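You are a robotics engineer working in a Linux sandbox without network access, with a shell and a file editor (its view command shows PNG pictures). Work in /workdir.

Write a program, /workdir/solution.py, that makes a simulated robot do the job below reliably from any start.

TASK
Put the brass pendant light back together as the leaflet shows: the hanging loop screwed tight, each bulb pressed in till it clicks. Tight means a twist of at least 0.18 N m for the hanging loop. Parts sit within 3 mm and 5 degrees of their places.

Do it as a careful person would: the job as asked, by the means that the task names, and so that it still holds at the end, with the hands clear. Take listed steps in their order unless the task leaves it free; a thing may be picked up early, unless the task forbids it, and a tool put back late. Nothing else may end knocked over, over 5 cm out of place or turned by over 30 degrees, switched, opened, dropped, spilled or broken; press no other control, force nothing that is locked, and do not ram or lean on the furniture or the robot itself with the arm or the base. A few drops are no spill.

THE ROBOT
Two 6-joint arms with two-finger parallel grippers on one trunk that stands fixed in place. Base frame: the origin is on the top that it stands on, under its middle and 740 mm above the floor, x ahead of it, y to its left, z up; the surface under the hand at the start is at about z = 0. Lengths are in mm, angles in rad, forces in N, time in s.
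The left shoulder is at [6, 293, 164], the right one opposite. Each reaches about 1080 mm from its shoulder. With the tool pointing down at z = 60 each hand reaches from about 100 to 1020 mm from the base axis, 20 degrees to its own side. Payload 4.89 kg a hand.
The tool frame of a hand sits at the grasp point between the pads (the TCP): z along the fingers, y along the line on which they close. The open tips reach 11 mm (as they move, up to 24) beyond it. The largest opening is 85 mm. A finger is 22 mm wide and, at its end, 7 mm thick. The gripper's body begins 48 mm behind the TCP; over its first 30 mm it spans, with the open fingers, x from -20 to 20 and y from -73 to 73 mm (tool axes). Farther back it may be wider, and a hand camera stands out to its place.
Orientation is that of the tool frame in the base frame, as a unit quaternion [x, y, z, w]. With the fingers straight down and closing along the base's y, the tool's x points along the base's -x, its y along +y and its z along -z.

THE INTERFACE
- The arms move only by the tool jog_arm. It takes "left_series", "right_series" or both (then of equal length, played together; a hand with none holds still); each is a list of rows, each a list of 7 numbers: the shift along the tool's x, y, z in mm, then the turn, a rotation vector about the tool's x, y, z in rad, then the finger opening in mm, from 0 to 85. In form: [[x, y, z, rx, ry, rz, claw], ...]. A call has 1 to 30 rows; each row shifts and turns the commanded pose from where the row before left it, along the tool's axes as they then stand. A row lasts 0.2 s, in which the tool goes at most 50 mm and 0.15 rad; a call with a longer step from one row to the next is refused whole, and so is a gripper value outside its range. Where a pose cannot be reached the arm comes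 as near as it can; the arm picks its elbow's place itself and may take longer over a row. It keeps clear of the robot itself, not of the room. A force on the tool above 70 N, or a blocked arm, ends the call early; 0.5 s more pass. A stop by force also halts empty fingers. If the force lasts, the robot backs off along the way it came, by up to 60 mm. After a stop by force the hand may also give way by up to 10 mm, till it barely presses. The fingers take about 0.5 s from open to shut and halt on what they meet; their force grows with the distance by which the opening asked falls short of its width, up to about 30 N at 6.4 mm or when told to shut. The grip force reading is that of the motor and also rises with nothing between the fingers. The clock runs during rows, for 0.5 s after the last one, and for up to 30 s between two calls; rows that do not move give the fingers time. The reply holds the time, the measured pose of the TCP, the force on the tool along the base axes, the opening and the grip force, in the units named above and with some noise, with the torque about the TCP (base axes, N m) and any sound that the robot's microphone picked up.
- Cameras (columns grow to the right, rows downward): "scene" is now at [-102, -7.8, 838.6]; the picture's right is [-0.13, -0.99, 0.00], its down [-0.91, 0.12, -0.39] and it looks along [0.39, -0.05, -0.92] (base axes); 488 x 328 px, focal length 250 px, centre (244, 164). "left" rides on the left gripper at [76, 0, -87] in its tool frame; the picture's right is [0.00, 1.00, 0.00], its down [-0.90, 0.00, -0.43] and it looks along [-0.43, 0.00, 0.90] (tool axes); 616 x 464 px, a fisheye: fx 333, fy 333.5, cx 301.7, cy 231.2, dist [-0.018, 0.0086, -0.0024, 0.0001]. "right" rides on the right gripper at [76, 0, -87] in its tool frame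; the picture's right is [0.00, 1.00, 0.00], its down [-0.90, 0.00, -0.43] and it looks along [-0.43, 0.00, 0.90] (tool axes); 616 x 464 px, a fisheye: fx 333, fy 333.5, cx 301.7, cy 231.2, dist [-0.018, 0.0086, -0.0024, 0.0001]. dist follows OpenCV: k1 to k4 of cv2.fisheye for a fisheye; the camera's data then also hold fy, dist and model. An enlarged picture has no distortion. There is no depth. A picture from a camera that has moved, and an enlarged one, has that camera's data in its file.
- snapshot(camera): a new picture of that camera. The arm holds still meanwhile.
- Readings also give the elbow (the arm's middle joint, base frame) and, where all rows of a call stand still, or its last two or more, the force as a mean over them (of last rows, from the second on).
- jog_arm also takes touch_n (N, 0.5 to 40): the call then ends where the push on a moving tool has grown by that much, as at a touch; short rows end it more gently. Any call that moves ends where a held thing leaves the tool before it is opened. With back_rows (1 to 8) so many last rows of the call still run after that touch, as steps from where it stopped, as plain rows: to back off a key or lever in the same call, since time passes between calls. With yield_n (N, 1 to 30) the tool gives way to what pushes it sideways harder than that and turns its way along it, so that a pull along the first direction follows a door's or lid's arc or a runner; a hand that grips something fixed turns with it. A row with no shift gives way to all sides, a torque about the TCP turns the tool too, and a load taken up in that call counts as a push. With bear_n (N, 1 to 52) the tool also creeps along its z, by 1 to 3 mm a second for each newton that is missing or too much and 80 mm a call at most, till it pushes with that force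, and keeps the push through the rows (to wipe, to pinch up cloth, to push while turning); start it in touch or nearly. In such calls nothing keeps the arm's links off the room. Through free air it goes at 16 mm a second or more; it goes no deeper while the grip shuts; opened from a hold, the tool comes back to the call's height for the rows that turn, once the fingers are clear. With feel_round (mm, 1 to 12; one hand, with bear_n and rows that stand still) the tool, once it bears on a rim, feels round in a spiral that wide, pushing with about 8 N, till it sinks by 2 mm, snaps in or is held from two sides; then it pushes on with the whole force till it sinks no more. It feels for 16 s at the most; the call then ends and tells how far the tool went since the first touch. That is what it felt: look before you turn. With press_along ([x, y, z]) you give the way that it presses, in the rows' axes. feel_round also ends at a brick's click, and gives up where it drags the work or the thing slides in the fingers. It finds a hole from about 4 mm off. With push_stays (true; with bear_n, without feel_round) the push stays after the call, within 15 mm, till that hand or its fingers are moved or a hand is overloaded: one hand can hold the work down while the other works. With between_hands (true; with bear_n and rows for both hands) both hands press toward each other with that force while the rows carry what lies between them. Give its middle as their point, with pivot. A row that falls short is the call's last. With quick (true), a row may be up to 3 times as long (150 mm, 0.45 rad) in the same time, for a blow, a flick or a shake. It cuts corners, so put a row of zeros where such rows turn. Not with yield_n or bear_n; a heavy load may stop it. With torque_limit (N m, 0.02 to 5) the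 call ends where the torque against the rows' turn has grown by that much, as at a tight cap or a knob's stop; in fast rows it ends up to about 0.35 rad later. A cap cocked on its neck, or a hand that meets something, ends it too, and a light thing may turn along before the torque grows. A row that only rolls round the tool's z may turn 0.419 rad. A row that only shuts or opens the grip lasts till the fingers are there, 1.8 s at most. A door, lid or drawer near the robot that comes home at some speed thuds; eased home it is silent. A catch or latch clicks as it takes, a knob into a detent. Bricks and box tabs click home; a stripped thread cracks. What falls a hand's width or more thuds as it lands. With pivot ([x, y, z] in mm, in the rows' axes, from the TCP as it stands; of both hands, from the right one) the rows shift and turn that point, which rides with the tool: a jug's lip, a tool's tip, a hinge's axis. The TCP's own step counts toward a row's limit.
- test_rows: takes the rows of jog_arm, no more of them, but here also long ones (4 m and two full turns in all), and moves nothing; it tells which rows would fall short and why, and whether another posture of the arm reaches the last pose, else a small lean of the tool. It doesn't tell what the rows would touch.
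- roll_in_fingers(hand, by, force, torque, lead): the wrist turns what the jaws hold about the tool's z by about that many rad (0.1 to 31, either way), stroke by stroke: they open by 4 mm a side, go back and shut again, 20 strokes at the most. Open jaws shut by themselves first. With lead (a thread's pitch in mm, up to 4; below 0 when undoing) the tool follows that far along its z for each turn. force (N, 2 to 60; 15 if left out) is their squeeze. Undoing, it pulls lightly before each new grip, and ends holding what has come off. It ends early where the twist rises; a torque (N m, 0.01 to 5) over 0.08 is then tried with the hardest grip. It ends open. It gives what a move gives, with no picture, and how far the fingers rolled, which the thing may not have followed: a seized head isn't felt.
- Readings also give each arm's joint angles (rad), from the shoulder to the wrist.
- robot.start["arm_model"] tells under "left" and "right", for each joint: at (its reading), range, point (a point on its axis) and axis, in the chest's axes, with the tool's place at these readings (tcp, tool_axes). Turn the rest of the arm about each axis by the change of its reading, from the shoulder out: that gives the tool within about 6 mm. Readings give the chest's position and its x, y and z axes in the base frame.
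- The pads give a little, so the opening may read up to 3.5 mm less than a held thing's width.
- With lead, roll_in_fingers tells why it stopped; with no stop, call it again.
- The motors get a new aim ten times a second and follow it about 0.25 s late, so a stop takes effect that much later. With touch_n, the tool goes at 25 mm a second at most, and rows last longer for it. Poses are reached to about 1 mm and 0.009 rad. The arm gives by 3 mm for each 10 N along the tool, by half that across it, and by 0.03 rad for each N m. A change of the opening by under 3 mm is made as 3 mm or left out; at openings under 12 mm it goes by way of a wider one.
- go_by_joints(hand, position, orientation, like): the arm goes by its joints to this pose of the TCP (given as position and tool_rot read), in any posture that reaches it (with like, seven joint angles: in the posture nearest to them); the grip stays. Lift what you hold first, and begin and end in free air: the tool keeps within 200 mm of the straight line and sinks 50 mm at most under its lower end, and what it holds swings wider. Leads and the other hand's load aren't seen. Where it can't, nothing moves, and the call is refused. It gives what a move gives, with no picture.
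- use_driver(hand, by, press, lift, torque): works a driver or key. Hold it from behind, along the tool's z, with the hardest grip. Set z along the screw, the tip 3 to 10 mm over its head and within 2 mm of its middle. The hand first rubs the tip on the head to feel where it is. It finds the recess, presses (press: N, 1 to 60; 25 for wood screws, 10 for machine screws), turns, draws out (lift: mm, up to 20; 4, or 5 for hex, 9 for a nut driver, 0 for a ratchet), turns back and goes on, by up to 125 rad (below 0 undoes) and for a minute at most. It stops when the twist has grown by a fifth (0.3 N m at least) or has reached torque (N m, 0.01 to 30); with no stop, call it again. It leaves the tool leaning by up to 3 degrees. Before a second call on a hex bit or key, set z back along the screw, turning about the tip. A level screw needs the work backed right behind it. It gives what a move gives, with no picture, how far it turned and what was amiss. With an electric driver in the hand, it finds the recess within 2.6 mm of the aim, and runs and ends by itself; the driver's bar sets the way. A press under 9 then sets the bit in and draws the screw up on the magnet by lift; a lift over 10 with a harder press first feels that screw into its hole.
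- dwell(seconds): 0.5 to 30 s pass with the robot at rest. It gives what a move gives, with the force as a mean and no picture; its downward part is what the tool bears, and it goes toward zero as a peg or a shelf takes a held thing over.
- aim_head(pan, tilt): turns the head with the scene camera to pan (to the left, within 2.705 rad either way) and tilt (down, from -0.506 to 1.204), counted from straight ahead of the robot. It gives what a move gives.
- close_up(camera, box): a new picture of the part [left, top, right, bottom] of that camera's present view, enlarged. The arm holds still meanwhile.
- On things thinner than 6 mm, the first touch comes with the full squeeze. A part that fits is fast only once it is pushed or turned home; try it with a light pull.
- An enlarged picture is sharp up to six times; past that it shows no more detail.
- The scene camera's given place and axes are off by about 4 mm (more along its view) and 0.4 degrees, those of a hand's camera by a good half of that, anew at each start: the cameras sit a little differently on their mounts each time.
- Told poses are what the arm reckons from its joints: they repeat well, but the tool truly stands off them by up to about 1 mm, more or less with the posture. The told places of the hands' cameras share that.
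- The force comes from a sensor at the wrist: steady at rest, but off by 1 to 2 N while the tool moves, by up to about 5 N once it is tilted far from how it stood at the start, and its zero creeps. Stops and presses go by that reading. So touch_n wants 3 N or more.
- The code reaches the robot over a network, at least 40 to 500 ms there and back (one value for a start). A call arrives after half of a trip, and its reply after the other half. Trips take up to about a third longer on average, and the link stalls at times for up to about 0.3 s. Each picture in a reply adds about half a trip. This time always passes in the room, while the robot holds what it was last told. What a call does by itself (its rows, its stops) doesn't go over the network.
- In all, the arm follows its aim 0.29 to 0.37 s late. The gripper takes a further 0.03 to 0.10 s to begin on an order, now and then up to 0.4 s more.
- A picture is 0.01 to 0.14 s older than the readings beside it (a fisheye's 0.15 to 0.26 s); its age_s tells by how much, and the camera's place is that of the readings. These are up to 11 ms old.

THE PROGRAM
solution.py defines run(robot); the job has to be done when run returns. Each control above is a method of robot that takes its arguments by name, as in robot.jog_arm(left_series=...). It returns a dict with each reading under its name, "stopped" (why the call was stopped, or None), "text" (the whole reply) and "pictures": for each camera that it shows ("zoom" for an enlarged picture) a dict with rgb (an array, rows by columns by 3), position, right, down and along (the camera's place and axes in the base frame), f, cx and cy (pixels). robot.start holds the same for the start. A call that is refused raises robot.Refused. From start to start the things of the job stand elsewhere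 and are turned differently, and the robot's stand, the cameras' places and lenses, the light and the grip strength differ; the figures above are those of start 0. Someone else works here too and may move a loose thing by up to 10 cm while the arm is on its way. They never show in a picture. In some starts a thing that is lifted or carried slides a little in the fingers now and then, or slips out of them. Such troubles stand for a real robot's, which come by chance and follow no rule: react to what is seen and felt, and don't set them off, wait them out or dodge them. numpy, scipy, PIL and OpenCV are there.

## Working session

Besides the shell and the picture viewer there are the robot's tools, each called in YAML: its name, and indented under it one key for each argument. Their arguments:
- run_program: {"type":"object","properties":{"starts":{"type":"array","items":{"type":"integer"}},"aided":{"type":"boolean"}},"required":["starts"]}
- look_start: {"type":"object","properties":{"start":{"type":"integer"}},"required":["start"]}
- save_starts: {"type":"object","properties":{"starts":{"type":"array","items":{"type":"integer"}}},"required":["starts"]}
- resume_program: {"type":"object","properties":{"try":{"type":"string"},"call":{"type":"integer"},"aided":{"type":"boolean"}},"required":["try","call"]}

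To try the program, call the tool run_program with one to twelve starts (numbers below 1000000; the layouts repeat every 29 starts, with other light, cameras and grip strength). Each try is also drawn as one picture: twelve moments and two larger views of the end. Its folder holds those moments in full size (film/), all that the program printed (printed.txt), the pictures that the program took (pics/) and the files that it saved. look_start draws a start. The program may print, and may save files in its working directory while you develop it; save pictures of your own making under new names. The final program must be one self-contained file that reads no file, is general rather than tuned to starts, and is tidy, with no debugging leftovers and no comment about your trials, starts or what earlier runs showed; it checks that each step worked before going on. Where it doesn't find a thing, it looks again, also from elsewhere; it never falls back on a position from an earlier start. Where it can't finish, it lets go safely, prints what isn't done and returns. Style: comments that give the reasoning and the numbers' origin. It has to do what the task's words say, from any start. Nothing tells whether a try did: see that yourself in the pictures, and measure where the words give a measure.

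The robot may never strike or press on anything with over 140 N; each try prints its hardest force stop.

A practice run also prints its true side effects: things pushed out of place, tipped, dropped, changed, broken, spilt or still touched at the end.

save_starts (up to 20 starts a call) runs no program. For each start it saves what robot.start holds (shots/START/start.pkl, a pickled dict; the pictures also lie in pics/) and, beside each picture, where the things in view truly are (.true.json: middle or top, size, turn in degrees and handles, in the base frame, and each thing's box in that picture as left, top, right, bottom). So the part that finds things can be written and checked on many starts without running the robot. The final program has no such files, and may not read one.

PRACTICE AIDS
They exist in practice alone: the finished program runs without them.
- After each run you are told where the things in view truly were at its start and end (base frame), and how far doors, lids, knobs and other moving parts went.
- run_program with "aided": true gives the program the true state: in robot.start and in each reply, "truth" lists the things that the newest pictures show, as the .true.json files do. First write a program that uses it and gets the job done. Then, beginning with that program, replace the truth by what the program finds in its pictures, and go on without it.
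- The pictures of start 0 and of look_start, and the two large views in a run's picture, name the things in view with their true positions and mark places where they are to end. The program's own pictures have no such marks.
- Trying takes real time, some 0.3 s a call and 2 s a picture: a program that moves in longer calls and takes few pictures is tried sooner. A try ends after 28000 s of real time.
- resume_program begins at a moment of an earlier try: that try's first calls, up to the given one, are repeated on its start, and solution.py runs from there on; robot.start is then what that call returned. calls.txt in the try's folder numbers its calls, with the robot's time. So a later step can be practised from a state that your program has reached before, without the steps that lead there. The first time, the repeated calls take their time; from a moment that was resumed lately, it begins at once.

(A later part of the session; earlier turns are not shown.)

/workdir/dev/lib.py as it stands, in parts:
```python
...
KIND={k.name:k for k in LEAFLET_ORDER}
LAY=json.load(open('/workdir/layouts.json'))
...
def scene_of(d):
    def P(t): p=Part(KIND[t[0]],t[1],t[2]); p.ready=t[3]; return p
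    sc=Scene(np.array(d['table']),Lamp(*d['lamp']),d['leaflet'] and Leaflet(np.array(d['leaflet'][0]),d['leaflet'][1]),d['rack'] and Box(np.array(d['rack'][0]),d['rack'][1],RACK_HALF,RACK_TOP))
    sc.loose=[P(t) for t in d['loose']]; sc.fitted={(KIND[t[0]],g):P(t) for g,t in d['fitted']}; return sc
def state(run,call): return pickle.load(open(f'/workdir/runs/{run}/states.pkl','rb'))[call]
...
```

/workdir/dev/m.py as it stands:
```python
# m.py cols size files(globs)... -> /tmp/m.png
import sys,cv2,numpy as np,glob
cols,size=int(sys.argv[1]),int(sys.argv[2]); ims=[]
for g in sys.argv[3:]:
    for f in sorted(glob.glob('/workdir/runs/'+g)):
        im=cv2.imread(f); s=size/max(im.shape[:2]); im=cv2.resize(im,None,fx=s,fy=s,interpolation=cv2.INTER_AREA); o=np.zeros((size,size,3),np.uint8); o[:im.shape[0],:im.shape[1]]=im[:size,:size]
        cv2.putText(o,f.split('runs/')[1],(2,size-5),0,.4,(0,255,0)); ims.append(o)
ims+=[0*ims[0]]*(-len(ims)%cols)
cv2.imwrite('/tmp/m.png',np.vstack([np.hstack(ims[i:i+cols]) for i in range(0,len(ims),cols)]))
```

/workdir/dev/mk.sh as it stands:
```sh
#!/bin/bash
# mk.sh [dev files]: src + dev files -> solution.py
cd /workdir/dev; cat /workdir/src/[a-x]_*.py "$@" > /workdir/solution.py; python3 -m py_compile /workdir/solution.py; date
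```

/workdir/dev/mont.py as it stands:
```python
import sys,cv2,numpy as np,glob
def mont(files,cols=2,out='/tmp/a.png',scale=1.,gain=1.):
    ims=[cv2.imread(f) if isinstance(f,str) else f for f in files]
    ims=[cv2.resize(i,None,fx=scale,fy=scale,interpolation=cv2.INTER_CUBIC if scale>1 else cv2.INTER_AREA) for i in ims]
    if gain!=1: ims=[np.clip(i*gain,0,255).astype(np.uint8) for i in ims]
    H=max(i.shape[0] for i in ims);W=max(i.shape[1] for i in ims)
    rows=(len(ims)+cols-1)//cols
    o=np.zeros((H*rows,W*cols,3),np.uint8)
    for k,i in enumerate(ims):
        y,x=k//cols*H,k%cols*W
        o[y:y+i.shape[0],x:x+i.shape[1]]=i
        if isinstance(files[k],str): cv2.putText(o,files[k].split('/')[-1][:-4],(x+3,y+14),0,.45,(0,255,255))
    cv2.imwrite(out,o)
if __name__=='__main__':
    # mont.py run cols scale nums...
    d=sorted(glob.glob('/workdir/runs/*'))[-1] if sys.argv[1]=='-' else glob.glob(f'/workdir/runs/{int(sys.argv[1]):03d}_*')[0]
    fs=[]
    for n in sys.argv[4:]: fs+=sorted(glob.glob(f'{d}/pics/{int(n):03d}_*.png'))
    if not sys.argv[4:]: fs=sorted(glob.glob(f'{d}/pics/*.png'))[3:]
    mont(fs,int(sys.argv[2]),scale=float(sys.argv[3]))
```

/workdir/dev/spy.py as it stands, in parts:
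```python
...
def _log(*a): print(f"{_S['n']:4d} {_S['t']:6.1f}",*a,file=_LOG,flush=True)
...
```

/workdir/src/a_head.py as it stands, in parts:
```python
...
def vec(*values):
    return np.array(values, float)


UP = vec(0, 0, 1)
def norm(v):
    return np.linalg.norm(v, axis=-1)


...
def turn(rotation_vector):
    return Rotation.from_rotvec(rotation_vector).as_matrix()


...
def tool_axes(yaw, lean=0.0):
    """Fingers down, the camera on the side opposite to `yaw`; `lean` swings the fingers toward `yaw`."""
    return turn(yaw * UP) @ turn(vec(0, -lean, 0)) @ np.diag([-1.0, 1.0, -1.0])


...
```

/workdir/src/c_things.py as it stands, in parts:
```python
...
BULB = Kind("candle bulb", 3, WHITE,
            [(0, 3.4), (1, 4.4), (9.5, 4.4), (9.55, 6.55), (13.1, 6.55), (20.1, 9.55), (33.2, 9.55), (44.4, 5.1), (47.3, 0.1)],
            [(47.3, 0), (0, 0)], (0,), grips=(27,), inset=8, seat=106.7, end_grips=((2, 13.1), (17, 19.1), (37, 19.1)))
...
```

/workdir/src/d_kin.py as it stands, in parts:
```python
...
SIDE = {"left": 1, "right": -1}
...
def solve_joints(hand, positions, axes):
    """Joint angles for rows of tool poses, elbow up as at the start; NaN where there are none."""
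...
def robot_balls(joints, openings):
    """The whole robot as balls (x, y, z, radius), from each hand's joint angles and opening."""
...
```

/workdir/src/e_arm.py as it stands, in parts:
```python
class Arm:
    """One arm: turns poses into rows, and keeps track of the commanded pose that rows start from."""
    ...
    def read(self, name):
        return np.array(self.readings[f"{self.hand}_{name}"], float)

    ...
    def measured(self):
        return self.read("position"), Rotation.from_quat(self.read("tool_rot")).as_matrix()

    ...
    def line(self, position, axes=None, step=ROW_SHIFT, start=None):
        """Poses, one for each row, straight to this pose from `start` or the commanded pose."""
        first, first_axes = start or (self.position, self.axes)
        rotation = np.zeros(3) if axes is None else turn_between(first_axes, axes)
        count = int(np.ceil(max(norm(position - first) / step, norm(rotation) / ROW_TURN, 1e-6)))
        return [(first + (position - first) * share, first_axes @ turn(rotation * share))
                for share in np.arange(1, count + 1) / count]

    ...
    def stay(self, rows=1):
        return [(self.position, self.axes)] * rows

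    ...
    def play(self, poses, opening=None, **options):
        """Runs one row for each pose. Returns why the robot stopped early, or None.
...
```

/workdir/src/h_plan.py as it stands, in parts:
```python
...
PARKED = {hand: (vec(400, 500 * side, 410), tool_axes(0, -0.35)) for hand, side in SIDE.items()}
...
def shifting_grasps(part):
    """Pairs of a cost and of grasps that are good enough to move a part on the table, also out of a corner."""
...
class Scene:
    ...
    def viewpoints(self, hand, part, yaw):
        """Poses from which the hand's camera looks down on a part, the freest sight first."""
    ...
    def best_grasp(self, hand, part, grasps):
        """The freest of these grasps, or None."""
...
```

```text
truly, at the end (base frame, mm): amber glass dish middle [198.0, 61.0, 73.0], turned -4.0 degrees; candle sleeve middle [198.0, 60.0, 93.0], turned 58.0 degrees; frosted glass shade middle [198.0, 60.0, 121.0], turned -47.0 degrees; amber glass dish middle [356.0, -30.0, 73.0], turned -53.0 degrees; candle sleeve middle [197.0, -121.0, 93.0], turned 111.0 degrees; frosted glass shade middle [198.0, -121.0, 121.0], turned -174.0 degrees; amber glass dish middle [198.0, -121.0, 73.0], turned -109.0 degrees; candle sleeve middle [355.0, -30.0, 93.0], turned -75.0 degrees; frosted glass shade middle [355.0, -30.0, 121.0], turned 35.0 degrees; blue glass column middle [250.0, -30.0, 97.0], turned -55.0 degrees; brass collar middle [250.0, -30.0, 142.0], turned -9.0 degrees; candle bulb middle [355.0, -30.0, 131.0], turned 178.0 degrees; candle bulb middle [198.0, 61.0, 131.0], turned 58.0 degrees; candle bulb middle [197.0, -121.0, 131.0], turned 123.0 degrees; hanging loop middle [250.0, -30.0, 176.0], turned 46.0 degrees; leaflet middle [549.0,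 270.0, 133.0], turned -90.0 degrees
Trying again: the hanging loop does not catch on the rod's thread.
Trying again: the hanging loop does not catch on the rod's thread.
Trying again: the hanging loop does not catch on the rod's thread.
Trying again: the hanging loop does not catch on the rod's thread.
Trying again: the hanging loop does not catch on the rod's thread.
Trying again: the hanging loop does not catch on the rod's thread.
Trying again: the hanging loop does not catch on the rod's thread.
Trying again: the hanging loop does not catch on the rod's thread.
Trying again: the hanging loop does not catch on the rod's thread.
Trying again: the hanging loop does not catch on the rod's thread.
Trying again: the hanging loop does not catch on the rod's thread.
Trying again: the hanging loop does not catch on the rod's thread.
Trying again: the hanging loop does not catch on the rod's thread.
Trying again: the hanging loop does not catch on the rod's thread.
Trying again: the hanging loop does not catch on the rod's thread.
Trying again: the hanging loop does not catch on the rod's thread.
Trying again: the hanging loop does not catch on the rod's thread.
Trying again: the hanging loop does not catch on the rod's thread.
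Trying again: the candle bulb has to be taken in another way.
The pendant light is together again.

start 54: the program ran to its end; ended at 3420 s after 1762 calls; force stops 0; side effects: none; picture: runs/027_start54/film.png
truly, at the start (base frame, mm): amber glass dish middle [205.0, -72.0, 7.0], turned 114.0 degrees; candle sleeve middle [208.0, 428.0, 22.0], turned -64.0 degrees; frosted glass shade middle [477.0, -144.0, 50.0], turned 133.0 degrees; amber glass dish middle [27.0, 263.0, 7.0], turned -101.0 degrees; candle sleeve middle [246.0, 197.0, 22.0], turned 156.0 degrees; frosted glass shade middle [456.0, -257.0, 50.0], turned -5.0 degrees; amber glass dish middle [287.0, 375.0, 7.0], turned -147.0 degrees; candle sleeve middle [337.0, 234.0, 22.0], turned -130.0 degrees; frosted glass shade middle [356.0, -283.0, 50.0], turned 1.0 degrees; blue glass column middle [378.0, 42.0, 35.0], turned -103.0 degrees; brass collar middle [329.0, 147.0, 10.0], turned -158.0 degrees; candle bulb middle [144.0, -329.0, 10.0], turned -50.0 degrees; candle bulb middle [390.0, -149.0, 10.0], turned -48.0 degrees; candle bulb middle [256.0, -179.0, 10.0], turned 6.0 degrees; hanging loop middle [102.0, -166.0, 9.0], turned 132.0 degrees; leaflet middle [542.0, 314.0, 133.0], turned -90.0 degrees
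truly, at the end (base frame, mm): amber glass dish middle [205.0, -72.0, 7.0], turned 114.0 degrees; candle sleeve middle [208.0, 428.0, 22.0], turned -64.0 degrees; frosted glass shade middle [477.0, -144.0, 50.0], turned 133.0 degrees; amber glass dish middle [27.0, 263.0, 7.0], turned -101.0 degrees; candle sleeve middle [246.0, 197.0, 22.0], turned 156.0 degrees; frosted glass shade middle [456.0, -257.0, 50.0], turned -5.0 degrees; amber glass dish middle [287.0, 375.0, 7.0], turned -147.0 degrees; candle sleeve middle [337.0, 234.0, 22.0], turned -130.0 degrees; frosted glass shade middle [356.0, -283.0, 50.0], turned 1.0 degrees; blue glass column middle [300.0, -30.0, 97.0], turned -118.0 degrees; brass collar middle [300.0, -30.0, 142.0], turned -172.0 degrees; candle bulb middle [144.0, -329.0, 10.0], turned -50.0 degrees; candle bulb middle [390.0, -149.0, 10.0], turned -48.0 degrees; candle bulb middle [244.0, -172.0, 9.0], turned 103.0 degrees; hanging loop middle [501.0, -421.0, 9.0], turned 62.0 degrees; leaflet middle [542.0, 314.0, 133.0], turned -90.0 degrees
Trying again: the fingers did not get hold of the candle bulb.
Trying again: the hanging loop does not catch on the rod's thread.
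Trying again: the hanging loop does not catch on the rod's thread.
Trying again: the hanging loop does not catch on the rod's thread.
Trying again: the hanging loop does not catch on the rod's thread.
Trying again: the hanging loop does not catch on the rod's thread.
Trying again: the hanging loop does not catch on the rod's thread.
Trying again: the hanging loop does not catch on the rod's thread.
Trying again: the hanging loop does not catch on the rod's thread.
Trying again: the hanging loop does not catch on the rod's thread.
Trying again: the hanging loop does not catch on the rod's thread.
Trying again: the hanging loop does not catch on the rod's thread.
Trying again: the hanging loop does not catch on the rod's thread.
Trying again: the hanging loop does not catch on the rod's thread.
Trying again: the hanging loop does not catch on the rod's thread.
Trying again: the hanging loop does not catch on the rod's thread.
Trying again: the hanging loop does not catch on the rod's thread.
Trying again: the hanging loop does not catch on the rod's thread.
Trying again: the hanging loop does not catch on the rod's thread.
Trying again: the hanging loop does not catch on the rod's thread.
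Trying again: the hanging loop does not catch on the rod's thread.
Trying again: the hanging loop does not catch on the rod's thread.
Trying again: the hanging loop does not catch on the rod's thread.
Trying again: the hanging loop does not catch on the rod's thread.
Trying again: the hanging loop does not catch on the rod's thread.
Stopped: the hanging loop could not be fitted.
Not done: hanging loop (1), amber glass dish (3), candle sleeve (3), candle bulb (3), frosted glass shade (3).
```

```bash
cd /workdir/runs; for s in 45 41; do grep -m1 -A44 "STEP loop" 027_start$s/log.txt | grep -A32 "held loop" | grep -v "rest\|gripped" | cut -c1-150 | head -19; echo; done; for s in 44 45 52 59 34 36 41 49 54; do echo $s $(grep "plan loop\|holds_fast" 027_start$s/log.txt | awk '/plan/{printf " L%s:",$(NF-9)} /holds_fast/{printf "%s",substr($4,1,1)}'); done
```

```text
 145  310.0    held loop moved [ 0.3 -0.   0.3] lean 62.2 (0.0) share 0.52 true-est [0.1 1.  1.1] tilt 0 yaw 151.0
 146  314.9   lined up peg None yaw 60 gap 6.8 miss [0.4 0. ]
 147  318.4       jog_ r {'touch_n': 12.0} at [292.3 106.3 175.3] F [ 0.7  0.1 -0.3] w 25.5 | stopped in row 12 (right hand): TOUCH; the []
 147  318.4   lowered to [-0.5  0.2 -0.4]
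 151  325.4   holds_fast False [-0.1 -0.7  0.3]
 153  329.1       jog_ r {'touch_n': 12.0} at [296.1 106.5 176.3] F [1.  0.3 0.8] w 25.5 | stopped in row 6 (right hand): TOUCH; the  []
 157  336.1   holds_fast False [-0.1 -0.3  0.3]
 159  339.9       jog_ r {'touch_n': 12.0} at [293.8 108.8 176.3] F [1.2 0.7 0. ] w 25.5 | stopped in row 6 (right hand): TOUCH; the  []
 163  346.9   holds_fast False [-0.3 -0.4  0.4]
 165  350.6       jog_ r {'touch_n': 12.0} at [290.7 108.8 176.1] F [0.5 0.2 0.1] w 25.5 | stopped in row 6 (right hand): TOUCH; the  []
 169  357.6   holds_fast False [-0.4  0.   0.8]
 171  361.3       jog_ r {'touch_n': 12.0} at [289.  106.3 176. ] F [0.9 0.9 1.2] w 25.5 | stopped in row 6 (right hand): TOUCH; the  []
 175  368.3   holds_fast False [-0.3 -0.2  0.5]
 177  372.0       jog_ r {'touch_n': 12.0} at [290.2 103.1 176.1] F [1.  1.1 0.6] w 25.5 | stopped in row 6 (right hand): TOUCH; the  []
 181  379.0   holds_fast False [-0.7 -0.2  0.3]
 183  382.7       jog_ r {'touch_n': 12.0} at [294.8 103.8 175.9] F [0.7 0.4 0.9] w 25.5 | stopped in row 6 (right hand): TOUCH; the  []
 187  389.7   holds_fast False [-0.2 -0.5  1.3]
 188  391.6       jog_ r {'touch_n': 24.0} at [292.1 106.3 201.2] F [ 0.7 -0.1 -1.3] w 25.5 |  []
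 188  391.6 TROUBLE in step : the hanging loop does not catch on the rod's thread

 125  220.9    held loop moved [ 0.4 -0.   0.2] lean -92.1 (0.0) share 0.52 true-est [0.1 0.3 1. ] tilt 0 yaw -113.0
 126  225.5   lined up peg None yaw 330 gap 6.5 miss [0.2 0.3]
 127  228.6       jog_ r {'touch_n': 12.0} at [316.3  60.3 164.6] F [ 4.1 -0.9 -0.5] w 25.5 | stopped in row 12 (right hand): TOUCH; the []
 127  228.6   lowered to [-1.1 -0.6 -0.9]
 131  234.8   holds_fast False [ 0.4 -0.1 -0.9]
 133  237.9       jog_ r {'touch_n': 12.0} at [320.1  61.  165.2] F [ 5.3 -0.8  0.1] w 25.5 | stopped in row 6 (right hand): TOUCH; the  []
 137  244.1   holds_fast False [ 0.1  0.6 -0.6]
 139  247.2       jog_ r {'touch_n': 12.0} at [317.9  62.5 164.9] F [ 4.7 -0.4 -0.2] w 25.5 | stopped in row 6 (right hand): TOUCH; the  []
 143  253.3   holds_fast False [-0.1 -0.4 -0.9]
 145  256.4       jog_ r {'touch_n': 12.0} at [314.5  63.  164.9] F [ 5.1 -0.7 -2.5] w 25.5 | stopped in row 6 (right hand): TOUCH; the  []
 149  262.6   holds_fast False [ 0.3 -0.5 -1.1]
 151  265.8       jog_ r {'touch_n': 12.0} at [312.9  60.6 164.6] F [ 4.3 -0.6 -1. ] w 25.5 | stopped in row 6 (right hand): TOUCH; the  []
 155  271.9   holds_fast False [-0.5  0.9 -0.6]
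 157  275.1       jog_ r {'touch_n': 12.0} at [314.7  57.7 164.4] F [ 4.5 -0.6 -1.8] w 25.5 | stopped in row 6 (right hand): TOUCH; the  []
 161  281.3   holds_fast False [-0.7  0.7 -0.4]
 163  284.5       jog_ r {'touch_n': 12.0} at [318.4  57.4 164.5] F [ 4.6 -0.7 -2.5] w 25.5 | stopped in row 6 (right hand): TOUCH; the  []
 167  290.6   holds_fast False [-0.4  0.7 -0.9]
 168  292.6       jog_ r {'touch_n': 24.0} at [317.   61.2 191.4] F [ 4.7 -0.6 -3. ] w 25.5 |  []
 168  292.6 TROUBLE in step : the hanging loop does not catch on the rod's thread

44 L-92:FFFFFFF L-92:FFFFFFF L-62:FFFFFFF L-77:FFFFFFF L-62:FFFFFFF L-77:FFFFFFF L-62:FFFFFFF L-77:FFFFFFF L-62:FFFFFFF L-77:FFFFFFF L-62:FFFFFFF L-77: L-77:FFFFFFF L-62:FFFFFFF L-77:FFFFFFF L-62:FFFFFFF L-92:FFFFFFF L-62:FFFFFFF L-92:FFFFFFT
45 L62:FFFFFFF L62:FFFFFT
52 L62:FFFFFFF L62:FFFFFFF L62:FFFFFFF L107:FFFFFFF L62:FFFFFFF L62:FFFFFFF L62:FFFFFFF L62:FFFFFFF L62:FFFFFFF L62:FFFFFFF L62:FFFFFFF L62:FFFFFFF L62:T
59 L-137: L107:FFFFFFF L62:FFFFFFF L62:FFFFFFF L62:T
34 L107:FFFFFFF L62:FFFFFFF L62:FFFFFFF L62:FFFFFFT
36 L-107: L-92:FFFFFFF L-107:FFFFFFF L-107:FFFFFFF L77:FFFFFFF L77:FFFFFFF L62:FFFFFFF L77:FFFFFFF L62:FFFFFFF L77:FFFFFFF L62:FFFFFFF L77:FFFFFFF L62:FFFFFFF L62:FFFFFFF L62:FFFFFFF L-92:FFFFFFF L-92:FFFFFFF L-92:FFFFFFF L-92:FFFFFFF L-62:FFFFFFF L-77:FFFFFFF L-77:FFFFFFF L-77:FFFFFFF L-62:T
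41 L-92:FFFFFFF L-77:FFFT
49 L107:FFFFFFF L62:FFFFFFF L62:FFFFFFF L77:FFFFFFF L77:FFFFFFF L77:FFFFFFF L62:FFFFFFF L62:FFFFFFF L77:FFFFFFF L77:FFFFFFF L62:FFFFFFF L62:FFFFFFF L77:FFFFFFF L77:FFFFFFF L62:FFFFFFF L62:FFFFFFF L62:FFFFFFF L-107:FFFFFFF L-92:FFFT
54 L62:FFFFFFF L62:FFFFFFF L62:FFFFFFF L62:FFFFFFF L-92:FFFFFFF L-92:FFFFFFF L-92:FFFFFFF L-77:FFFFFFF L-92:FFFFFFF L-77:FFFFFFF L-92:FFFFFFF L-77:FFFFFFF L-92:FFFFFFF L-77:FFFFFFF L-92:FFFFFFF L-77:FFFFFFF L77:FFFFFFF L62:FFFFFFF L62:FFFFFFF L62:FFFFFFF L62:FFFFFFF L62:FFFFFFF L62:FFFFFFF L62:FFFFFFF
```

```bash
cd /workdir/dev; cat > x10.py <<'EOF'

def experiment(robot):
    arm=Arm(robot,'right',dict(robot.start)); arm.opening=0.
    rod=vec(300,120,0); f0=arm.read('contact_force')
    def pull():
        start=arm.position
        for h in (1.5,3,4.5):
            arm.play([(start+h*UP,arm.axes)]*4)
            if arm.read('contact_force')[2]<f0[2]-3.5: _log('   FAST',h); return True
        _log('   loose'); return False
    for ang in (0,.05,.1,.2,.3,.5):
        arm.play(arm.line(arm.position-32*UP,step=2),touch_n=12); p,A=arm.position,arm.axes
        _log('ANGLE',ang,p,arm.read('contact_force')-f0)
        poses=[(rod+turn(-a*UP)@(p-rod)-1.0*UP,turn(-a*UP)@A) for a in np.linspace(0,ang,5)]
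        arm.play(poses+poses[-1:]*2); _log('  turned',arm.measured[0],arm.read('contact_force')-f0,arm.read('moment'))
        if pull():
            arm.play(arm.line(arm.measured[0])); c=arm.position
            for h in (2,4,6,8):
                arm.play([(c+h*UP,arm.axes)]*4); _log('   harder',h,arm.measured[0],arm.read('contact_force')-f0)
            break
        arm.play(arm.line(p+6*UP,A)); arm.play(arm.stay(2))
EOF
./mk.sh spy.py x10.py
```

```text
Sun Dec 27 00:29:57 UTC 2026
```

resume_program:
  try: "027_start45"
  call: 146

```text
start 45: the program ran to its end; ended at 346 s after 16 calls; force stops 0; side effects: ch loop is still touched; picture: runs/028_start45/film.png
truly, at the start (base frame, mm): amber glass dish middle [238.0, 620.0, 7.0], turned -28.0 degrees; candle sleeve middle [454.0, 63.0, 22.0], turned 84.0 degrees; frosted glass shade middle [280.0, -294.0, 50.0], turned -137.0 degrees; amber glass dish middle [308.0, 383.0, 7.0], turned -99.0 degrees; candle sleeve middle [381.0, 346.0, 22.0], turned -132.0 degrees; frosted glass shade middle [291.0, 19.0, 50.0], turned -20.0 degrees; amber glass dish middle [132.0, 112.0, 7.0], turned -27.0 degrees; candle sleeve middle [193.0, 298.0, 22.0], turned 70.0 degrees; frosted glass shade middle [152.0, -48.0, 50.0], turned 0.0 degrees; blue glass column middle [524.0, 54.0, 35.0], turned -178.0 degrees; brass collar middle [380.0, 509.0, 10.0], turned 126.0 degrees; candle bulb middle [297.0, 255.0, 10.0], turned -167.0 degrees; candle bulb middle [520.0, -102.0, 10.0], turned -69.0 degrees; candle bulb middle [223.0, 31.0, 10.0], turned -95.0 degrees; hanging loop middle [94.0, -130.0, 9.0], turned 71.0 degrees; leaflet middle [596.0, 447.0, 133.0], turned -90.0 degrees
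truly, at the end (base frame, mm): amber glass dish middle [238.0, 620.0, 7.0], turned -28.0 degrees; candle sleeve middle [454.0, 63.0, 22.0], turned 84.0 degrees; frosted glass shade middle [280.0, -294.0, 50.0], turned -137.0 degrees; amber glass dish middle [308.0, 383.0, 7.0], turned -99.0 degrees; candle sleeve middle [381.0, 346.0, 22.0], turned -132.0 degrees; frosted glass shade middle [380.0, -99.0, 50.0], turned -48.0 degrees; amber glass dish middle [132.0, 112.0, 7.0], turned -27.0 degrees; candle sleeve middle [193.0, 298.0, 22.0], turned 70.0 degrees; frosted glass shade middle [152.0, -48.0, 50.0], turned 0.0 degrees; blue glass column middle [300.0, 120.0, 97.0], turned -178.0 degrees; brass collar middle [300.0, 120.0, 142.0], turned 37.0 degrees; candle bulb middle [297.0, 255.0, 10.0], turned -167.0 degrees; candle bulb middle [520.0, -102.0, 10.0], turned -69.0 degrees; candle bulb middle [386.0, -217.0, 10.0], turned 25.0 degrees; hanging loop middle [300.0, 120.0, 183.0], turned 148.0 degrees; bulb rack middle [230.0, -135.0, 7.0], turned -90.0 degrees
```

```bash
cd /workdir/runs; grep -v "jog_" 028_start45/log.txt | cut -c1-200; for s in 44 45 52 59 34 41 49; do echo $s $(grep -o "fingers rolled: [0-9.]*" 027_start$s/log.txt | cut -d' ' -f3); done; for s in 9 11 13 22 23; do echo $s $(grep -o "fingers rolled: [0-9.]*" 021_start$s/log.txt | cut -d' ' -f3); done
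```

```text
   1  319.1 ANGLE 0 [292.  105.6 175.4] [ 0.4 -0.2  1.9]
   2  321.4   turned [292.  105.6 175.5] [-2.7 -0.4  4.8] [ 0.1 -0.   0.1]
   5  326.8    loose
   8  331.5 ANGLE 0.05 [292.2 105.8 175.4] [ 0.1 -0.1  2.1]
   9  333.9   turned [291.4 106.1 175.6] [0.1 0.6 4.5] [0.1 0.  0.1]
  11  337.4    FAST 3
  13  340.3    harder 2 [291.4 106.2 175.7] [-1.1 -1.8 -7.9]
  14  342.0    harder 4 [291.5 106.2 175.8] [ -1.6  -3.2 -15.6]
  15  343.8    harder 6 [291.5 106.3 176. ] [ -1.4  -3.  -20.5]
  16  345.5    harder 8 [291.6 106.4 177. ] [ -1.3  -2.9 -24.7]
  16  345.5 FINAL []
  16  345.5 END cpu 2
44 16.005 12.427
45 16.005 12.444
52 16.005 11.624
59 16.005 12.305
34 16.005 12.863
41 16.005 12.043
49 16.005 12.392
9 16.005 12.339
11 16.005 13.928 0.297
13 16.005 14.085 0.14
22 16.005 14.19 0.017
23 16.005 12.078
```

```bash
cd /workdir/runs; f(){ grep -m1 -B$3 -A$4 "$2" 027_start$1/log.txt | cut -c1-190; echo; }; f 39 "TROUBLE in reach" 9 1;  grep -B8 -A1 "70 N\|above" 027_start39/log.txt | cut -c1-190 | head -12; echo; f 43 "TROUBLE in reach" 9 0; f 54 "TROUBLE in reach" 9 0
```

```text
  42   77.2    peg [248.2  61.    0. ] moved [0.1 0.3 0. ] 0.68
  45   80.4    peg [ 247.9 -121.     0. ] moved [-0.1  0.1  0. ] 0.66
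  48   83.4    peg [300.8 -29.9   0. ] moved [0.3 0.3 0. ] 0.53
  48   83.4 STEP column
  48   83.4   plan loop at [233.3 -27.6   9.2] left SHIFT lean -165 tilt 15 w 47 gap 4.2 merit 3.3 (19s)
  52  105.5    rest loop [233.1 -26.9   9.2] moved [-0.2  0.6  0. ] yaw -87 (6) share 0.51 reach 7 true-est [-0.1 -0.1 -0.2] tilt 107 yaw 1.0
  55  117.4       jog_ l {'touch_n': 5.0} at [229.5 -27.4  25.6] F [ 0.3  0.1 -0.9] w 61.2 |  []
  56  117.4    rest loop [232.3 -26.9   9.2] moved [-0.9  0.   0. ] yaw -87 (0) share 0.41 reach 4 true-est [ 0.7 -0.1 -0.2] tilt 107 yaw 1.0
  57  120.7       jog_ l {} at [231.  -27.5  31.5] F [0.1 2.5 5.6] w 25.7 | stopped in row 3 (left hand): the held thing left the tool; the commanded pose is now the  []
  59  125.9 TROUBLE in reach : the fingers did not get hold of the hanging loop
  59  125.9 RECOVER

  59  125.9 SURVEY
  79  150.3   CHANGE gone [] new ['loop[230. -41.   9.] r-0.3 true-est [-0.4  0.2 -0.2] tilt 107 yaw 2.0']
  79  150.3   lamp [300.5 -29.9   0. ] -0.001 missing [] rack [ 229.6 -286.2    0. ] leaflet [500.8 269.2   0. ] (5s) ['shade[ 352. -108.]', 'shade[ 552. -384.]', 'shade[ 586. -186.]', 'colu
  79  150.3 STEP column
  79  150.3   plan loop at [230.4 -41.2   9.2] right SHIFT lean -165 tilt 15 w 47 gap 5.0 merit 8.8 (1s)
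  83  159.5    rest loop [230.  -40.7   9.2] moved [ 0.4 -0.3  0. ] yaw -86 (-5) share 0.50 reach 7 true-est [-0.  -0.3 -0.2] tilt 107 yaw 2.0
  86  171.8       jog_ r {'touch_n': 5.0} at [226.7 -40.5  25.7] F [-0.6  0.2 -0.1] w 61.2 |  []
  87  171.8    rest loop [229.7 -40.2   9.2] moved [-0.4  0.5  0. ] yaw -88 (-2) share 0.39 reach 4 true-est [ 0.3 -0.8 -0.2] tilt 107 yaw 2.0
  88  175.0       jog_ r {} at [225.5 -40.2  36.3] F [-1.1 -0.7  4.1] w 18.7 | stopped in row 2 (right hand): the force on the tool passed its limit at 70 N (the reading ['stops so far: 1, t
  89  176.9       jog_ r {} at [225.1 -40.7  36.4] F [-0.5  0.2 -0.6] w 60.8 |  ['stops so far: 1, the hardest at 70 N']
  90  179.4       jog_ r {} at [225.2 -41.5 135.5] F [-0.1  0.2 -1. ] w 60.8 |  ['stops so far: 1, the hardest at 70 N']
  90  179.4 TROUBLE in reach : the fingers did not get hold of the hanging loop

  59  105.5   put_down
  60  105.5    held bulb moved [0.4 0.  0.3] lean -120.3 (0.0) share 0.60 true-est [-0.6 -0.3  0.3] tilt 90 yaw -147.0
  63  117.7       jog_ l {'touch_n': 5.0} at [ 342.  -183.6   31.6] F [ 0.9 -0.1 -0.6] w 18.8 |  []
  64  119.2       jog_ l {'touch_n': 5.0} at [ 341.9 -183.7   28.2] F [ 0.4 -0.1  0.2] w 18.8 | stopped in row 5 (left hand): TOUCH; the c []
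  67  124.3   laid [ 340.  -180.     9.6] rise 0.00
  67  124.3 STEP column
  67  124.3   plan loop at [400.4  92.    9.2] right SHIFT lean 165 tilt 15 w 47 gap 4.5 merit 4.1 (12s)
  73  148.2    rest loop [402.4  92.4   9.2] moved [-0.   0.4  0. ] yaw -170 (-4) share 0.54 reach 7 true-est [-0.4 -0.4 -0.2] tilt 107 yaw -80.0
  76  158.9       jog_ r {'touch_n': 5.0} at [402.6  96.3  25. ] F [-0.6 -0.6  0.2] w 61.2 |  []
  79  165.7 TROUBLE in reach : the fingers did not get hold of the hanging loop

  39   66.8    peg [405.4 -29.8   0. ] moved [2.4 0.1 0. ] 0.64
  42   69.4    peg [247.9  61.    0. ] moved [2.3 0.  0. ] 0.66
  45   72.1    peg [ 248.1 -120.8    0. ] moved [2.5 0.  0. ] 0.67
  48   74.3    peg [300.6 -29.9   0. ] moved [2.5 0.1 0. ] 0.59
  48   74.3 STEP column
  48   74.3   plan bulb at [ 253.8 -180.     9.6] right SHIFT lean -120 tilt 30 w 13 gap 7.2 merit 9.4 (12s)
  54   94.9    rest bulb [ 256.6 -178.6    9.6] moved [0.8 0.2 0. ] yaw -174 (-3) share 0.63 reach 7 true-est [-0.6 -0.4  0.4] tilt 90 yaw 6.0
  57  105.1       jog_ r {'touch_n': 5.0} at [ 285.4 -175.6   29.1] F [-0.8 -2.1 -1.6] w 26.8 |  []
  58  105.1    rest bulb [ 256.7 -178.9    9.6] moved [ 0.1 -0.3  0. ] yaw -174 (-0) share 0.59 reach 4 true-est [-0.7 -0.1  0.4] tilt 90 yaw 6.0
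  61  111.4 TROUBLE in reach : the fingers did not get hold of the candle bulb
```

```bash
cd /workdir/runs; grep -m1 -B7 -A14 "left the tool" 027_start33/log.txt | cut -c1-200; echo; grep -m1 -B7 -A1 "bulb was not seen" 027_start59/log.txt | cut -c1-200; echo; grep -h -A9 "SHIFT" 02[017]_*/log.txt | grep "SHIFT\|gripped\|TROUBLE" | awk '/SHIFT/{k=$4" "$(NF-6)" "$(NF-5)} /gripped/{if(k)ok[k]++;k=""} /TROUBLE/{if(k&&/hold/)bad[k]++;k=""} END{for(x in ok)print "ok",x,ok[x]; for(x in bad)print "bad",x,bad[x]}' | sort -k2
```

```text
  88  186.5 STEP column
  88  186.5   plan column at [384.8 -98.2  35. ] right fit lean 0 tilt 0 w 26 gap 5.0 merit 20.3 (0s)
  92  190.8    rest column [386.9 -98.6  35. ] moved [ 2.1 -0.4  0. ] yaw 0 (0) share 0.69 reach 7 true-est [-0.9 -0.4 -0. ] tilt 0 yaw 123.0
  95  199.9       jog_ r {'touch_n': 5.0} at [387.5 -98.7  77.6] F [0.1 0.4 0.5] w 40.3 |  []
  96  199.9    rest column [386.6 -99.   35. ] moved [-0.3 -0.4  0. ] yaw 0 (0) share 0.64 reach 4 true-est [-0.6 -0.  -0. ] tilt 0 yaw 123.0
  97  202.9   gripped w 25.7 (26.0) gap 4.7
  98  206.0       jog_ r {'touch_n': 12.0} at [409.5 -85.7 105.7] F [ 0.6  0.3 -2.2] w 25.7 |  []
  99  207.7       jog_ r {} at [409.1 -85.9 202.6] F [ 0.8 -0.1 -0.7] w 0.0 | stopped in row 4 (right hand): the held thing left the tool; the commanded pose is now the []
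  99  207.7 TROUBLE in step : the right hand was stopped in row 4 (right hand): the held thing left the tool; the commanded pose is now the measured one
  99  207.7 RECOVER
  99  207.7 SURVEY
 121  235.1   CHANGE gone [] new ['column[492. -59.  35.] r1.6 true-est [ 16.7   5.4 -14. ] tilt 103 yaw 103.0']
 121  235.1   lamp [ 300.9 -129.7    0. ] 0.001 missing [] rack [ 229.5 -383.     0. ] leaflet [481.8 178.2   0. ] (4s) ['shade[ 298. -292.]', 'shade[ 176. -556.]', 'shade[ 430. -415.]', 'sleeve[ 424.
 121  235.1 STEP column
 121  235.1   plan column at [492.3 -59.4  35. ] right fit lean 0 tilt 0 w 26 gap 5.0 merit 23.0 (0s)
 125  243.2    rest column [489.8 -54.2  35. ] moved [-2.4  5.2  0. ] yaw 0 (0) share 0.16 reach 7 true-est [ 19.2   0.2 -14. ] tilt 103 yaw 103.0
 130  256.1    rest column [499.6 -52.1  35. ] moved [7.3 7.3 0. ] yaw 0 (0) share 0.19 reach 7 true-est [  9.4  -1.9 -14. ] tilt 103 yaw 103.0
 135  269.8    rest column [499.3 -56.8  35. ] moved [7.  2.6 0. ] yaw 0 (0) share 0.18 reach 7 true-est [  9.7   2.8 -14. ] tilt 103 yaw 103.0
 135  269.8 TROUBLE in step : the blue glass column was not seen clearly
 135  269.8 RECOVER
 135  269.8 SURVEY
 157  300.7   CHANGE gone [] new ['column[492. -61.  35.] r1.6 true-est [ 17.2   7.1 -14. ] tilt 103 yaw 103.0']

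 556 1244.1   lined up peg 1 yaw 60 gap 9.3 miss [-0.3  0.1]
 557 1247.7       jog_ r {'touch_n': 12.0} at [137.7  44.1 148.4] F [-0.5  1.   1.5] w 18.9 | stopped in row 14 (right hand): TOUCH; the []
 557 1247.7   lowered to [-0.5  0.2  1.9]
 562 1254.9       jog_ r {} at [137.7  43.2 147. ] F [-2.2 -1.1 15.4] w 18.9 |  ['heard: snap']
 565 1259.8 STEP bulb
 565 1259.8   plan bulb at [ -28.1 -339.4    9.6] left fit lean -75 tilt 23 w 19 gap 2.9 merit 2.5 (2s)
 567 1267.0    no travel left [-105.8 -234.2  209.2]
 567 1267.0 TROUBLE in step : the candle bulb was not seen clearly
 567 1267.0 RECOVER

bad bulb w 13 1
ok bulb w 19 9
ok bulb w 47 2
ok collar w 36 1
ok dish w 6 2
ok loop w 26 1
bad loop w 46 3
bad loop w 47 3
ok shade w 58 6
```

```bash
cd /workdir/dev; cat > q1.py <<'EOF'
from lib import *
sc=scene_of(state('027_start59',565)); part=[p for p in sc.loose if p.kind is BULB][0]; print(part.middle,np.degrees(part.yaw),sc.table)
def rep():
  for hand in SIDE:
    for cost,fam in shifting_grasps(part):
        g=sc.best_grasp(hand,part,fam)
        if g: print(hand,f'w{g.width:.0f} z',g.axes[:,2],'gap %.1f merit %.1f'%(g.gap,g.merit),solve_joints(hand,g.position,g.axes)[0],'views',len(sc.viewpoints(hand,part,0)))
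rep()
print(solve_joints('right',*PARKED['right']))
for P in ((vec(330,-560,430),tool_axes(-.6,-.35)),(vec(260,-600,450),tool_axes(-1.,-.35))):
    PARKED['right']=P; q=solve_joints('right',*P); print('park',q, min(robot_balls({'left':solve_joints('left',*PARKED['left'])[0],'right':q[0]},{'left':85,'right':85})@vec(0,1,0,-1))); rep()
pts=np.array([(t['centre'][0],abs(t['centre'][1])) for s in LAY for t in LAY[s] if t['name'] in KIND]); d=norm(pts-(60,420)); print(pts[np.argsort(d)[:12]].tolist(), len(pts))
EOF
python3 q1.py; python3 ../dev/m.py 2 600 '027_start59/film/*1*' 2>/dev/null; ls ../runs/027_start59/film | head -20
```

```text
[ -28.06 -339.38    9.55] 45.0 [[-184. -632.]
 [ 608.  576.]]
left w19 z [ 0.02 -0.38 -0.92] gap 2.9 merit -0.1 [1.51 0.71 1.62 2.73 1.57 2.26] views 0
left w13 z [ 0.02 -0.38 -0.92] gap 3.1 merit 1.1 [1.54 0.74 1.56 2.7  1.58 2.28] views 0
left w19 z [ 0.02 -0.38 -0.92] gap 2.9 merit -0.7 [1.52 0.72 1.6  2.71 1.57 2.27] views 0
left w19 z [ 0.02 -0.38 -0.92] gap 1.7 merit -2.7 [1.5  0.7  1.65 2.74 1.56 2.25] views 0
left w19 z [ 0.21 -0.21 -0.96] gap 2.9 merit -0.7 [1.57 0.74 1.49 2.44 1.78 2.33] views 0
left w19 z [ 0.21 -0.21 -0.96] gap 2.9 merit 0.8 [ 1.57  0.74  1.49  2.44  1.78 -0.81] views 0
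left w19 z [ 0.02 -0.38 -0.92] gap 2.9 merit 1.1 [ 1.51  0.71  1.62  2.73  1.57 -0.88] views 0
left w13 z [ 0.02 -0.38 -0.92] gap 3.1 merit 2.5 [ 1.54  0.74  1.56  2.7   1.58 -0.86] views 0
left w19 z [ 0.02 -0.38 -0.92] gap 2.9 merit 0.6 [ 1.52  0.72  1.6   2.71  1.57 -0.87] views 0
left w19 z [ 0.02 -0.38 -0.92] gap 1.7 merit -1.4 [ 1.5   0.7   1.65  2.74  1.56 -0.89] views 0
left w47 z [ 0.35 -0.35 -0.87] gap 5.7 merit 10.3 [1.64 0.78 1.54 2.68 1.96 0.78] views 0
right w47 z [ 0.61 -0.61 -0.5 ] gap 4.7 merit 13.5 [ 1.96  0.2   2.49  1.68  1.91 -0.2 ] views 4
right w13 z [ 0.65  0.35 -0.68] gap 5.5 merit 8.4 [ 2.72 -0.09  2.72  2.04  2.2  -1.14] views 4
right w19 z [ 0.65  0.35 -0.68] gap 2.3 merit 0.0 [ 2.65 -0.12  2.75  2.09  2.23 -1.21] views 4
right w47 z [ 0.5  -0.5  -0.71] gap 6.9 merit 10.0 [ 1.91 -0.06  2.61  1.82  1.88 -0.33] views 4
right w13 z [ 0.53  0.17 -0.83] gap 2.1 merit 0.8 [ 2.46 -0.35  2.79  2.08  2.06 -1.46] views 4
right w13 z [ 0.53  0.17 -0.83] gap 2.1 merit 0.6 [ 2.46 -0.35  2.79  2.08  2.06  1.68] views 4
right w47 z [ 0.35 -0.35 -0.87] gap 6.7 merit 8.5 [ 1.8  -0.38  2.75  1.91  1.84  2.65] views 4
right w13 z [ 0.65  0.35 -0.68] gap 5.5 merit 7.6 [ 2.72 -0.09  2.72  2.04  2.2   2.  ] views 4
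right w19 z [ 0.65  0.35 -0.68] gap 2.3 merit -0.6 [ 2.65 -0.12  2.75  2.09  2.23  1.93] views 4
right w47 z [ 0.5  -0.5  -0.71] gap 6.9 merit 9.5 [ 1.91 -0.06  2.61  1.82  1.88  2.81] views 4
[[-0.5  -0.16  1.52  1.04  1.74 -0.48]]
park [[-0.86 -0.25  1.53  0.93  1.66 -0.24]] -672.5891849026739
left w19 z [ 0.02 -0.38 -0.92] gap 2.3 merit 1.3 [1.51 0.71 1.62 2.73 1.57 2.26] views 1
left w19 z [ 0.38 -0.02 -0.92] gap 2.9 merit 1.2 [ 1.64  0.84  1.24  2.08  1.97 -0.68] views 1
left w13 z [ 0.02 -0.38 -0.92] gap 3.1 merit 1.1 [1.54 0.74 1.56 2.7  1.58 2.28] views 1
left w13 z [ 0.38 -0.02 -0.92] gap 3.9 merit 3.2 [ 1.66  0.89  1.14  2.02  1.97 -0.65] views 1
left w19 z [ 0.02 -0.38 -0.92] gap 2.4 merit 0.7 [1.52 0.72 1.6  2.71 1.57 2.27] views 1
left w19 z [ 0.38 -0.02 -0.92] gap 2.9 merit 1.7 [ 1.64  0.86  1.21  2.06  1.97 -0.67] views 1
left w19 z [ 0.02 -0.38 -0.92] gap 2.9 merit 2.4 [1.5  0.7  1.65 2.74 1.56 2.25] views 1
left w19 z [ 0.38 -0.02 -0.92] gap 3.1 merit 0.8 [ 1.63  0.82  1.28  2.1   1.97 -0.69] views 1
left w19 z [ 0.21 -0.21 -0.96] gap 2.5 merit 0.7 [1.58 0.75 1.46 2.42 1.78 2.34] views 1
left w19 z [ 0.21 -0.21 -0.96] gap 2.5 merit 2.2 [ 1.58  0.75  1.46  2.42  1.78 -0.8 ] views 1
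left w13 z [ 0.21 -0.21 -0.96] gap 2.9 merit 1.1 [1.6  0.8  1.38 2.38 1.79 2.37] views 1
left w13 z [ 0.21 -0.21 -0.96] gap 2.9 merit 2.6 [ 1.6   0.8   1.38  2.38  1.79 -0.77] views 1
left w19 z [ 0.21 -0.21 -0.96] gap 2.5 merit -0.9 [1.59 0.77 1.42 2.41 1.79 2.35] views 1
left w19 z [ 0.21 -0.21 -0.96] gap 2.5 merit 0.6 [ 1.59  0.77  1.42  2.41  1.79 -0.79] views 1
left w19 z [ 0.21 -0.21 -0.96] gap 2.5 merit 0.9 [1.57 0.74 1.49 2.44 1.78 2.33] views 1
left w19 z [ 0.21 -0.21 -0.96] gap 2.5 merit 2.4 [ 1.57  0.74  1.49  2.44  1.78 -0.81] views 1
left w19 z [ 0.38 -0.02 -0.92] gap 2.9 merit -0.5 [1.64 0.84 1.24 2.08 1.97 2.46] views 1
left w19 z [ 0.02 -0.38 -0.92] gap 2.3 merit 2.5 [ 1.51  0.71  1.62  2.73  1.57 -0.88] views 1
left w13 z [ 0.38 -0.02 -0.92] gap 3.9 merit 1.5 [1.66 0.89 1.14 2.02 1.97 2.49] views 1
left w13 z [ 0.02 -0.38 -0.92] gap 3.1 merit 2.5 [ 1.54  0.74  1.56  2.7   1.58 -0.86] views 1
left w19 z [ 0.38 -0.02 -0.92] gap 2.9 merit -0.0 [1.64 0.86 1.21 2.06 1.97 2.47] views 1
left w19 z [ 0.02 -0.38 -0.92] gap 2.4 merit 2.0 [ 1.52  0.72  1.6   2.71  1.57 -0.87] views 1
left w19 z [ 0.38 -0.02 -0.92] gap 3.1 merit -0.8 [1.63 0.82 1.28 2.1  1.97 2.45] views 1
left w19 z [ 0.02 -0.38 -0.92] gap 2.9 merit 3.7 [ 1.5   0.7   1.65  2.74  1.56 -0.89] views 1
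left w47 z [ 0.18 -0.18 -0.97] gap 3.3 merit 4.4 [1.57 0.77 1.42 2.38 1.76 0.77] views 1
left w47 z [ 0.35 -0.35 -0.87] gap 5.7 merit 10.3 [1.64 0.78 1.54 2.68 1.96 0.78] views 1
right w47 z [ 0.61 -0.61 -0.5 ] gap 4.7 merit 13.5 [ 1.96  0.2   2.49  1.68  1.91 -0.2 ] views 4
right w13 z [ 0.65  0.35 -0.68] gap 5.5 merit 8.4 [ 2.72 -0.09  2.72  2.04  2.2  -1.14] views 4
right w19 z [ 0.65  0.35 -0.68] gap 2.3 merit 0.0 [ 2.65 -0.12  2.75  2.09  2.23 -1.21] views 4
right w47 z [ 0.5  -0.5  -0.71] gap 6.9 merit 10.0 [ 1.91 -0.06  2.61  1.82  1.88 -0.33] views 4
right w13 z [ 0.53  0.17 -0.83] gap 2.1 merit 0.8 [ 2.46 -0.35  2.79  2.08  2.06 -1.46] views 4
right w13 z [ 0.53  0.17 -0.83] gap 2.1 merit 0.6 [ 2.46 -0.35  2.79  2.08  2.06  1.68] views 4
right w47 z [ 0.35 -0.35 -0.87] gap 6.7 merit 8.5 [ 1.8  -0.38  2.75  1.91  1.84  2.65] views 4
right w13 z [ 0.65  0.35 -0.68] gap 5.5 merit 7.6 [ 2.72 -0.09  2.72  2.04  2.2   2.  ] views 4
right w19 z [ 0.65  0.35 -0.68] gap 2.3 merit -0.6 [ 2.65 -0.12  2.75  2.09  2.23  1.93] views 4
right w47 z [ 0.5  -0.5  -0.71] gap 6.9 merit 9.5 [ 1.91 -0.06  2.61  1.82  1.88  2.81] views 4
park [[-1.19 -0.32  1.52  0.85  1.64 -0.18]] -714.1544088220978
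left w19 z [ 0.02 -0.38 -0.92] gap 2.3 merit 1.3 [1.51 0.71 1.62 2.73 1.57 2.26] views 3
left w19 z [ 0.38 -0.02 -0.92] gap 2.3 merit 2.6 [ 1.64  0.84  1.24  2.08  1.97 -0.68] views 3
left w13 z [ 0.02 -0.38 -0.92] gap 3.1 merit 1.1 [1.54 0.74 1.56 2.7  1.58 2.28] views 3
left w13 z [ 0.38 -0.02 -0.92] gap 5.2 merit 6.3 [ 1.66  0.89  1.14  2.02  1.97 -0.65] views 3
left w19 z [ 0.02 -0.38 -0.92] gap 2.4 merit 0.7 [1.52 0.72 1.6  2.71 1.57 2.27] views 3
left w19 z [ 0.38 -0.02 -0.92] gap 2.9 merit 3.7 [ 1.64  0.86  1.21  2.06  1.97 -0.67] views 3
left w19 z [ 0.02 -0.38 -0.92] gap 2.9 merit 2.4 [1.5  0.7  1.65 2.74 1.56 2.25] views 3
left w19 z [ 0.38 -0.02 -0.92] gap 2.5 merit 2.3 [ 1.63  0.82  1.28  2.1   1.97 -0.69] views 3
left w19 z [ 0.21 -0.21 -0.96] gap 2.5 merit 0.7 [1.58 0.75 1.46 2.42 1.78 2.34] views 3
left w19 z [ 0.21 -0.21 -0.96] gap 2.5 merit 2.2 [ 1.58  0.75  1.46  2.42  1.78 -0.8 ] views 3
left w13 z [ 0.21 -0.21 -0.96] gap 2.3 merit 2.5 [1.6  0.8  1.38 2.38 1.79 2.37] views 3
left w13 z [ 0.21 -0.21 -0.96] gap 2.3 merit 4.0 [ 1.6   0.8   1.38  2.38  1.79 -0.77] views 3
left w19 z [ 0.21 -0.21 -0.96] gap 2.5 merit 1.1 [1.59 0.77 1.42 2.41 1.79 2.35] views 3
left w19 z [ 0.21 -0.21 -0.96] gap 2.5 merit 2.6 [ 1.59  0.77  1.42  2.41  1.79 -0.79] views 3
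left w19 z [ 0.21 -0.21 -0.96] gap 2.5 merit 0.9 [1.57 0.74 1.49 2.44 1.78 2.33] views 3
left w19 z [ 0.21 -0.21 -0.96] gap 2.5 merit 2.4 [ 1.57  0.74  1.49  2.44  1.78 -0.81] views 3
left w19 z [ 0.38 -0.02 -0.92] gap 2.3 merit 0.9 [1.64 0.84 1.24 2.08 1.97 2.46] views 3
left w19 z [ 0.02 -0.38 -0.92] gap 2.3 merit 2.5 [ 1.51  0.71  1.62  2.73  1.57 -0.88] views 3
left w13 z [ 0.38 -0.02 -0.92] gap 5.2 merit 4.6 [1.66 0.89 1.14 2.02 1.97 2.49] views 3
left w13 z [ 0.02 -0.38 -0.92] gap 3.1 merit 2.5 [ 1.54  0.74  1.56  2.7   1.58 -0.86] views 3
left w19 z [ 0.38 -0.02 -0.92] gap 2.9 merit 2.0 [1.64 0.86 1.21 2.06 1.97 2.47] views 3
left w19 z [ 0.02 -0.38 -0.92] gap 2.4 merit 2.0 [ 1.52  0.72  1.6   2.71  1.57 -0.87] views 3
left w19 z [ 0.38 -0.02 -0.92] gap 2.5 merit 0.6 [1.63 0.82 1.28 2.1  1.97 2.45] views 3
left w19 z [ 0.02 -0.38 -0.92] gap 2.9 merit 3.7 [ 1.5   0.7   1.65  2.74  1.56 -0.89] views 3
left w47 z [ 0.18 -0.18 -0.97] gap 3.3 merit 6.4 [1.57 0.77 1.42 2.38 1.76 0.77] views 3
left w47 z [ 0.35 -0.35 -0.87] gap 5.7 merit 10.3 [1.64 0.78 1.54 2.68 1.96 0.78] views 3
right w47 z [ 0.61 -0.61 -0.5 ] gap 4.7 merit 13.5 [ 1.96  0.2   2.49  1.68  1.91 -0.2 ] views 4
right w13 z [ 0.65  0.35 -0.68] gap 5.5 merit 8.4 [ 2.72 -0.09  2.72  2.04  2.2  -1.14] views 4
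right w19 z [ 0.65  0.35 -0.68] gap 2.3 merit 0.0 [ 2.65 -0.12  2.75  2.09  2.23 -1.21] views 4
right w47 z [ 0.5  -0.5  -0.71] gap 6.9 merit 10.0 [ 1.91 -0.06  2.61  1.82  1.88 -0.33] views 4
right w13 z [ 0.53  0.17 -0.83] gap 2.1 merit 0.8 [ 2.46 -0.35  2.79  2.08  2.06 -1.46] views 4
right w13 z [ 0.53  0.17 -0.83] gap 2.1 merit 0.6 [ 2.46 -0.35  2.79  2.08  2.06  1.68] views 4
right w47 z [ 0.35 -0.35 -0.87] gap 6.7 merit 8.5 [ 1.8  -0.38  2.75  1.91  1.84  2.65] views 4
right w13 z [ 0.65  0.35 -0.68] gap 5.5 merit 7.6 [ 2.72 -0.09  2.72  2.04  2.2   2.  ] views 4
right w19 z [ 0.65  0.35 -0.68] gap 2.3 merit -0.6 [ 2.65 -0.12  2.75  2.09  2.23  1.93] views 4
right w47 z [ 0.5  -0.5  -0.71] gap 6.9 merit 9.5 [ 1.91 -0.06  2.61  1.82  1.88  2.81] views 4
[[35.0, 310.0], [173.0, 392.0], [-25.0, 337.0], [144.0, 329.0], [204.0, 423.0], [177.0, 334.0], [166.0, 319.0], [141.0, 297.0], [208.0, 428.0], [1.0, 284.0], [97.0, 276.0], [113.0, 278.0]] 435
00_0s.png
01_53s.png
02_106s.png
03_133s.png
04_196s.png
05_277s.png
06_386s.png
07_532s.png
08_730s.png
09_930s.png
10_1091s.png
11_1267s.png
```

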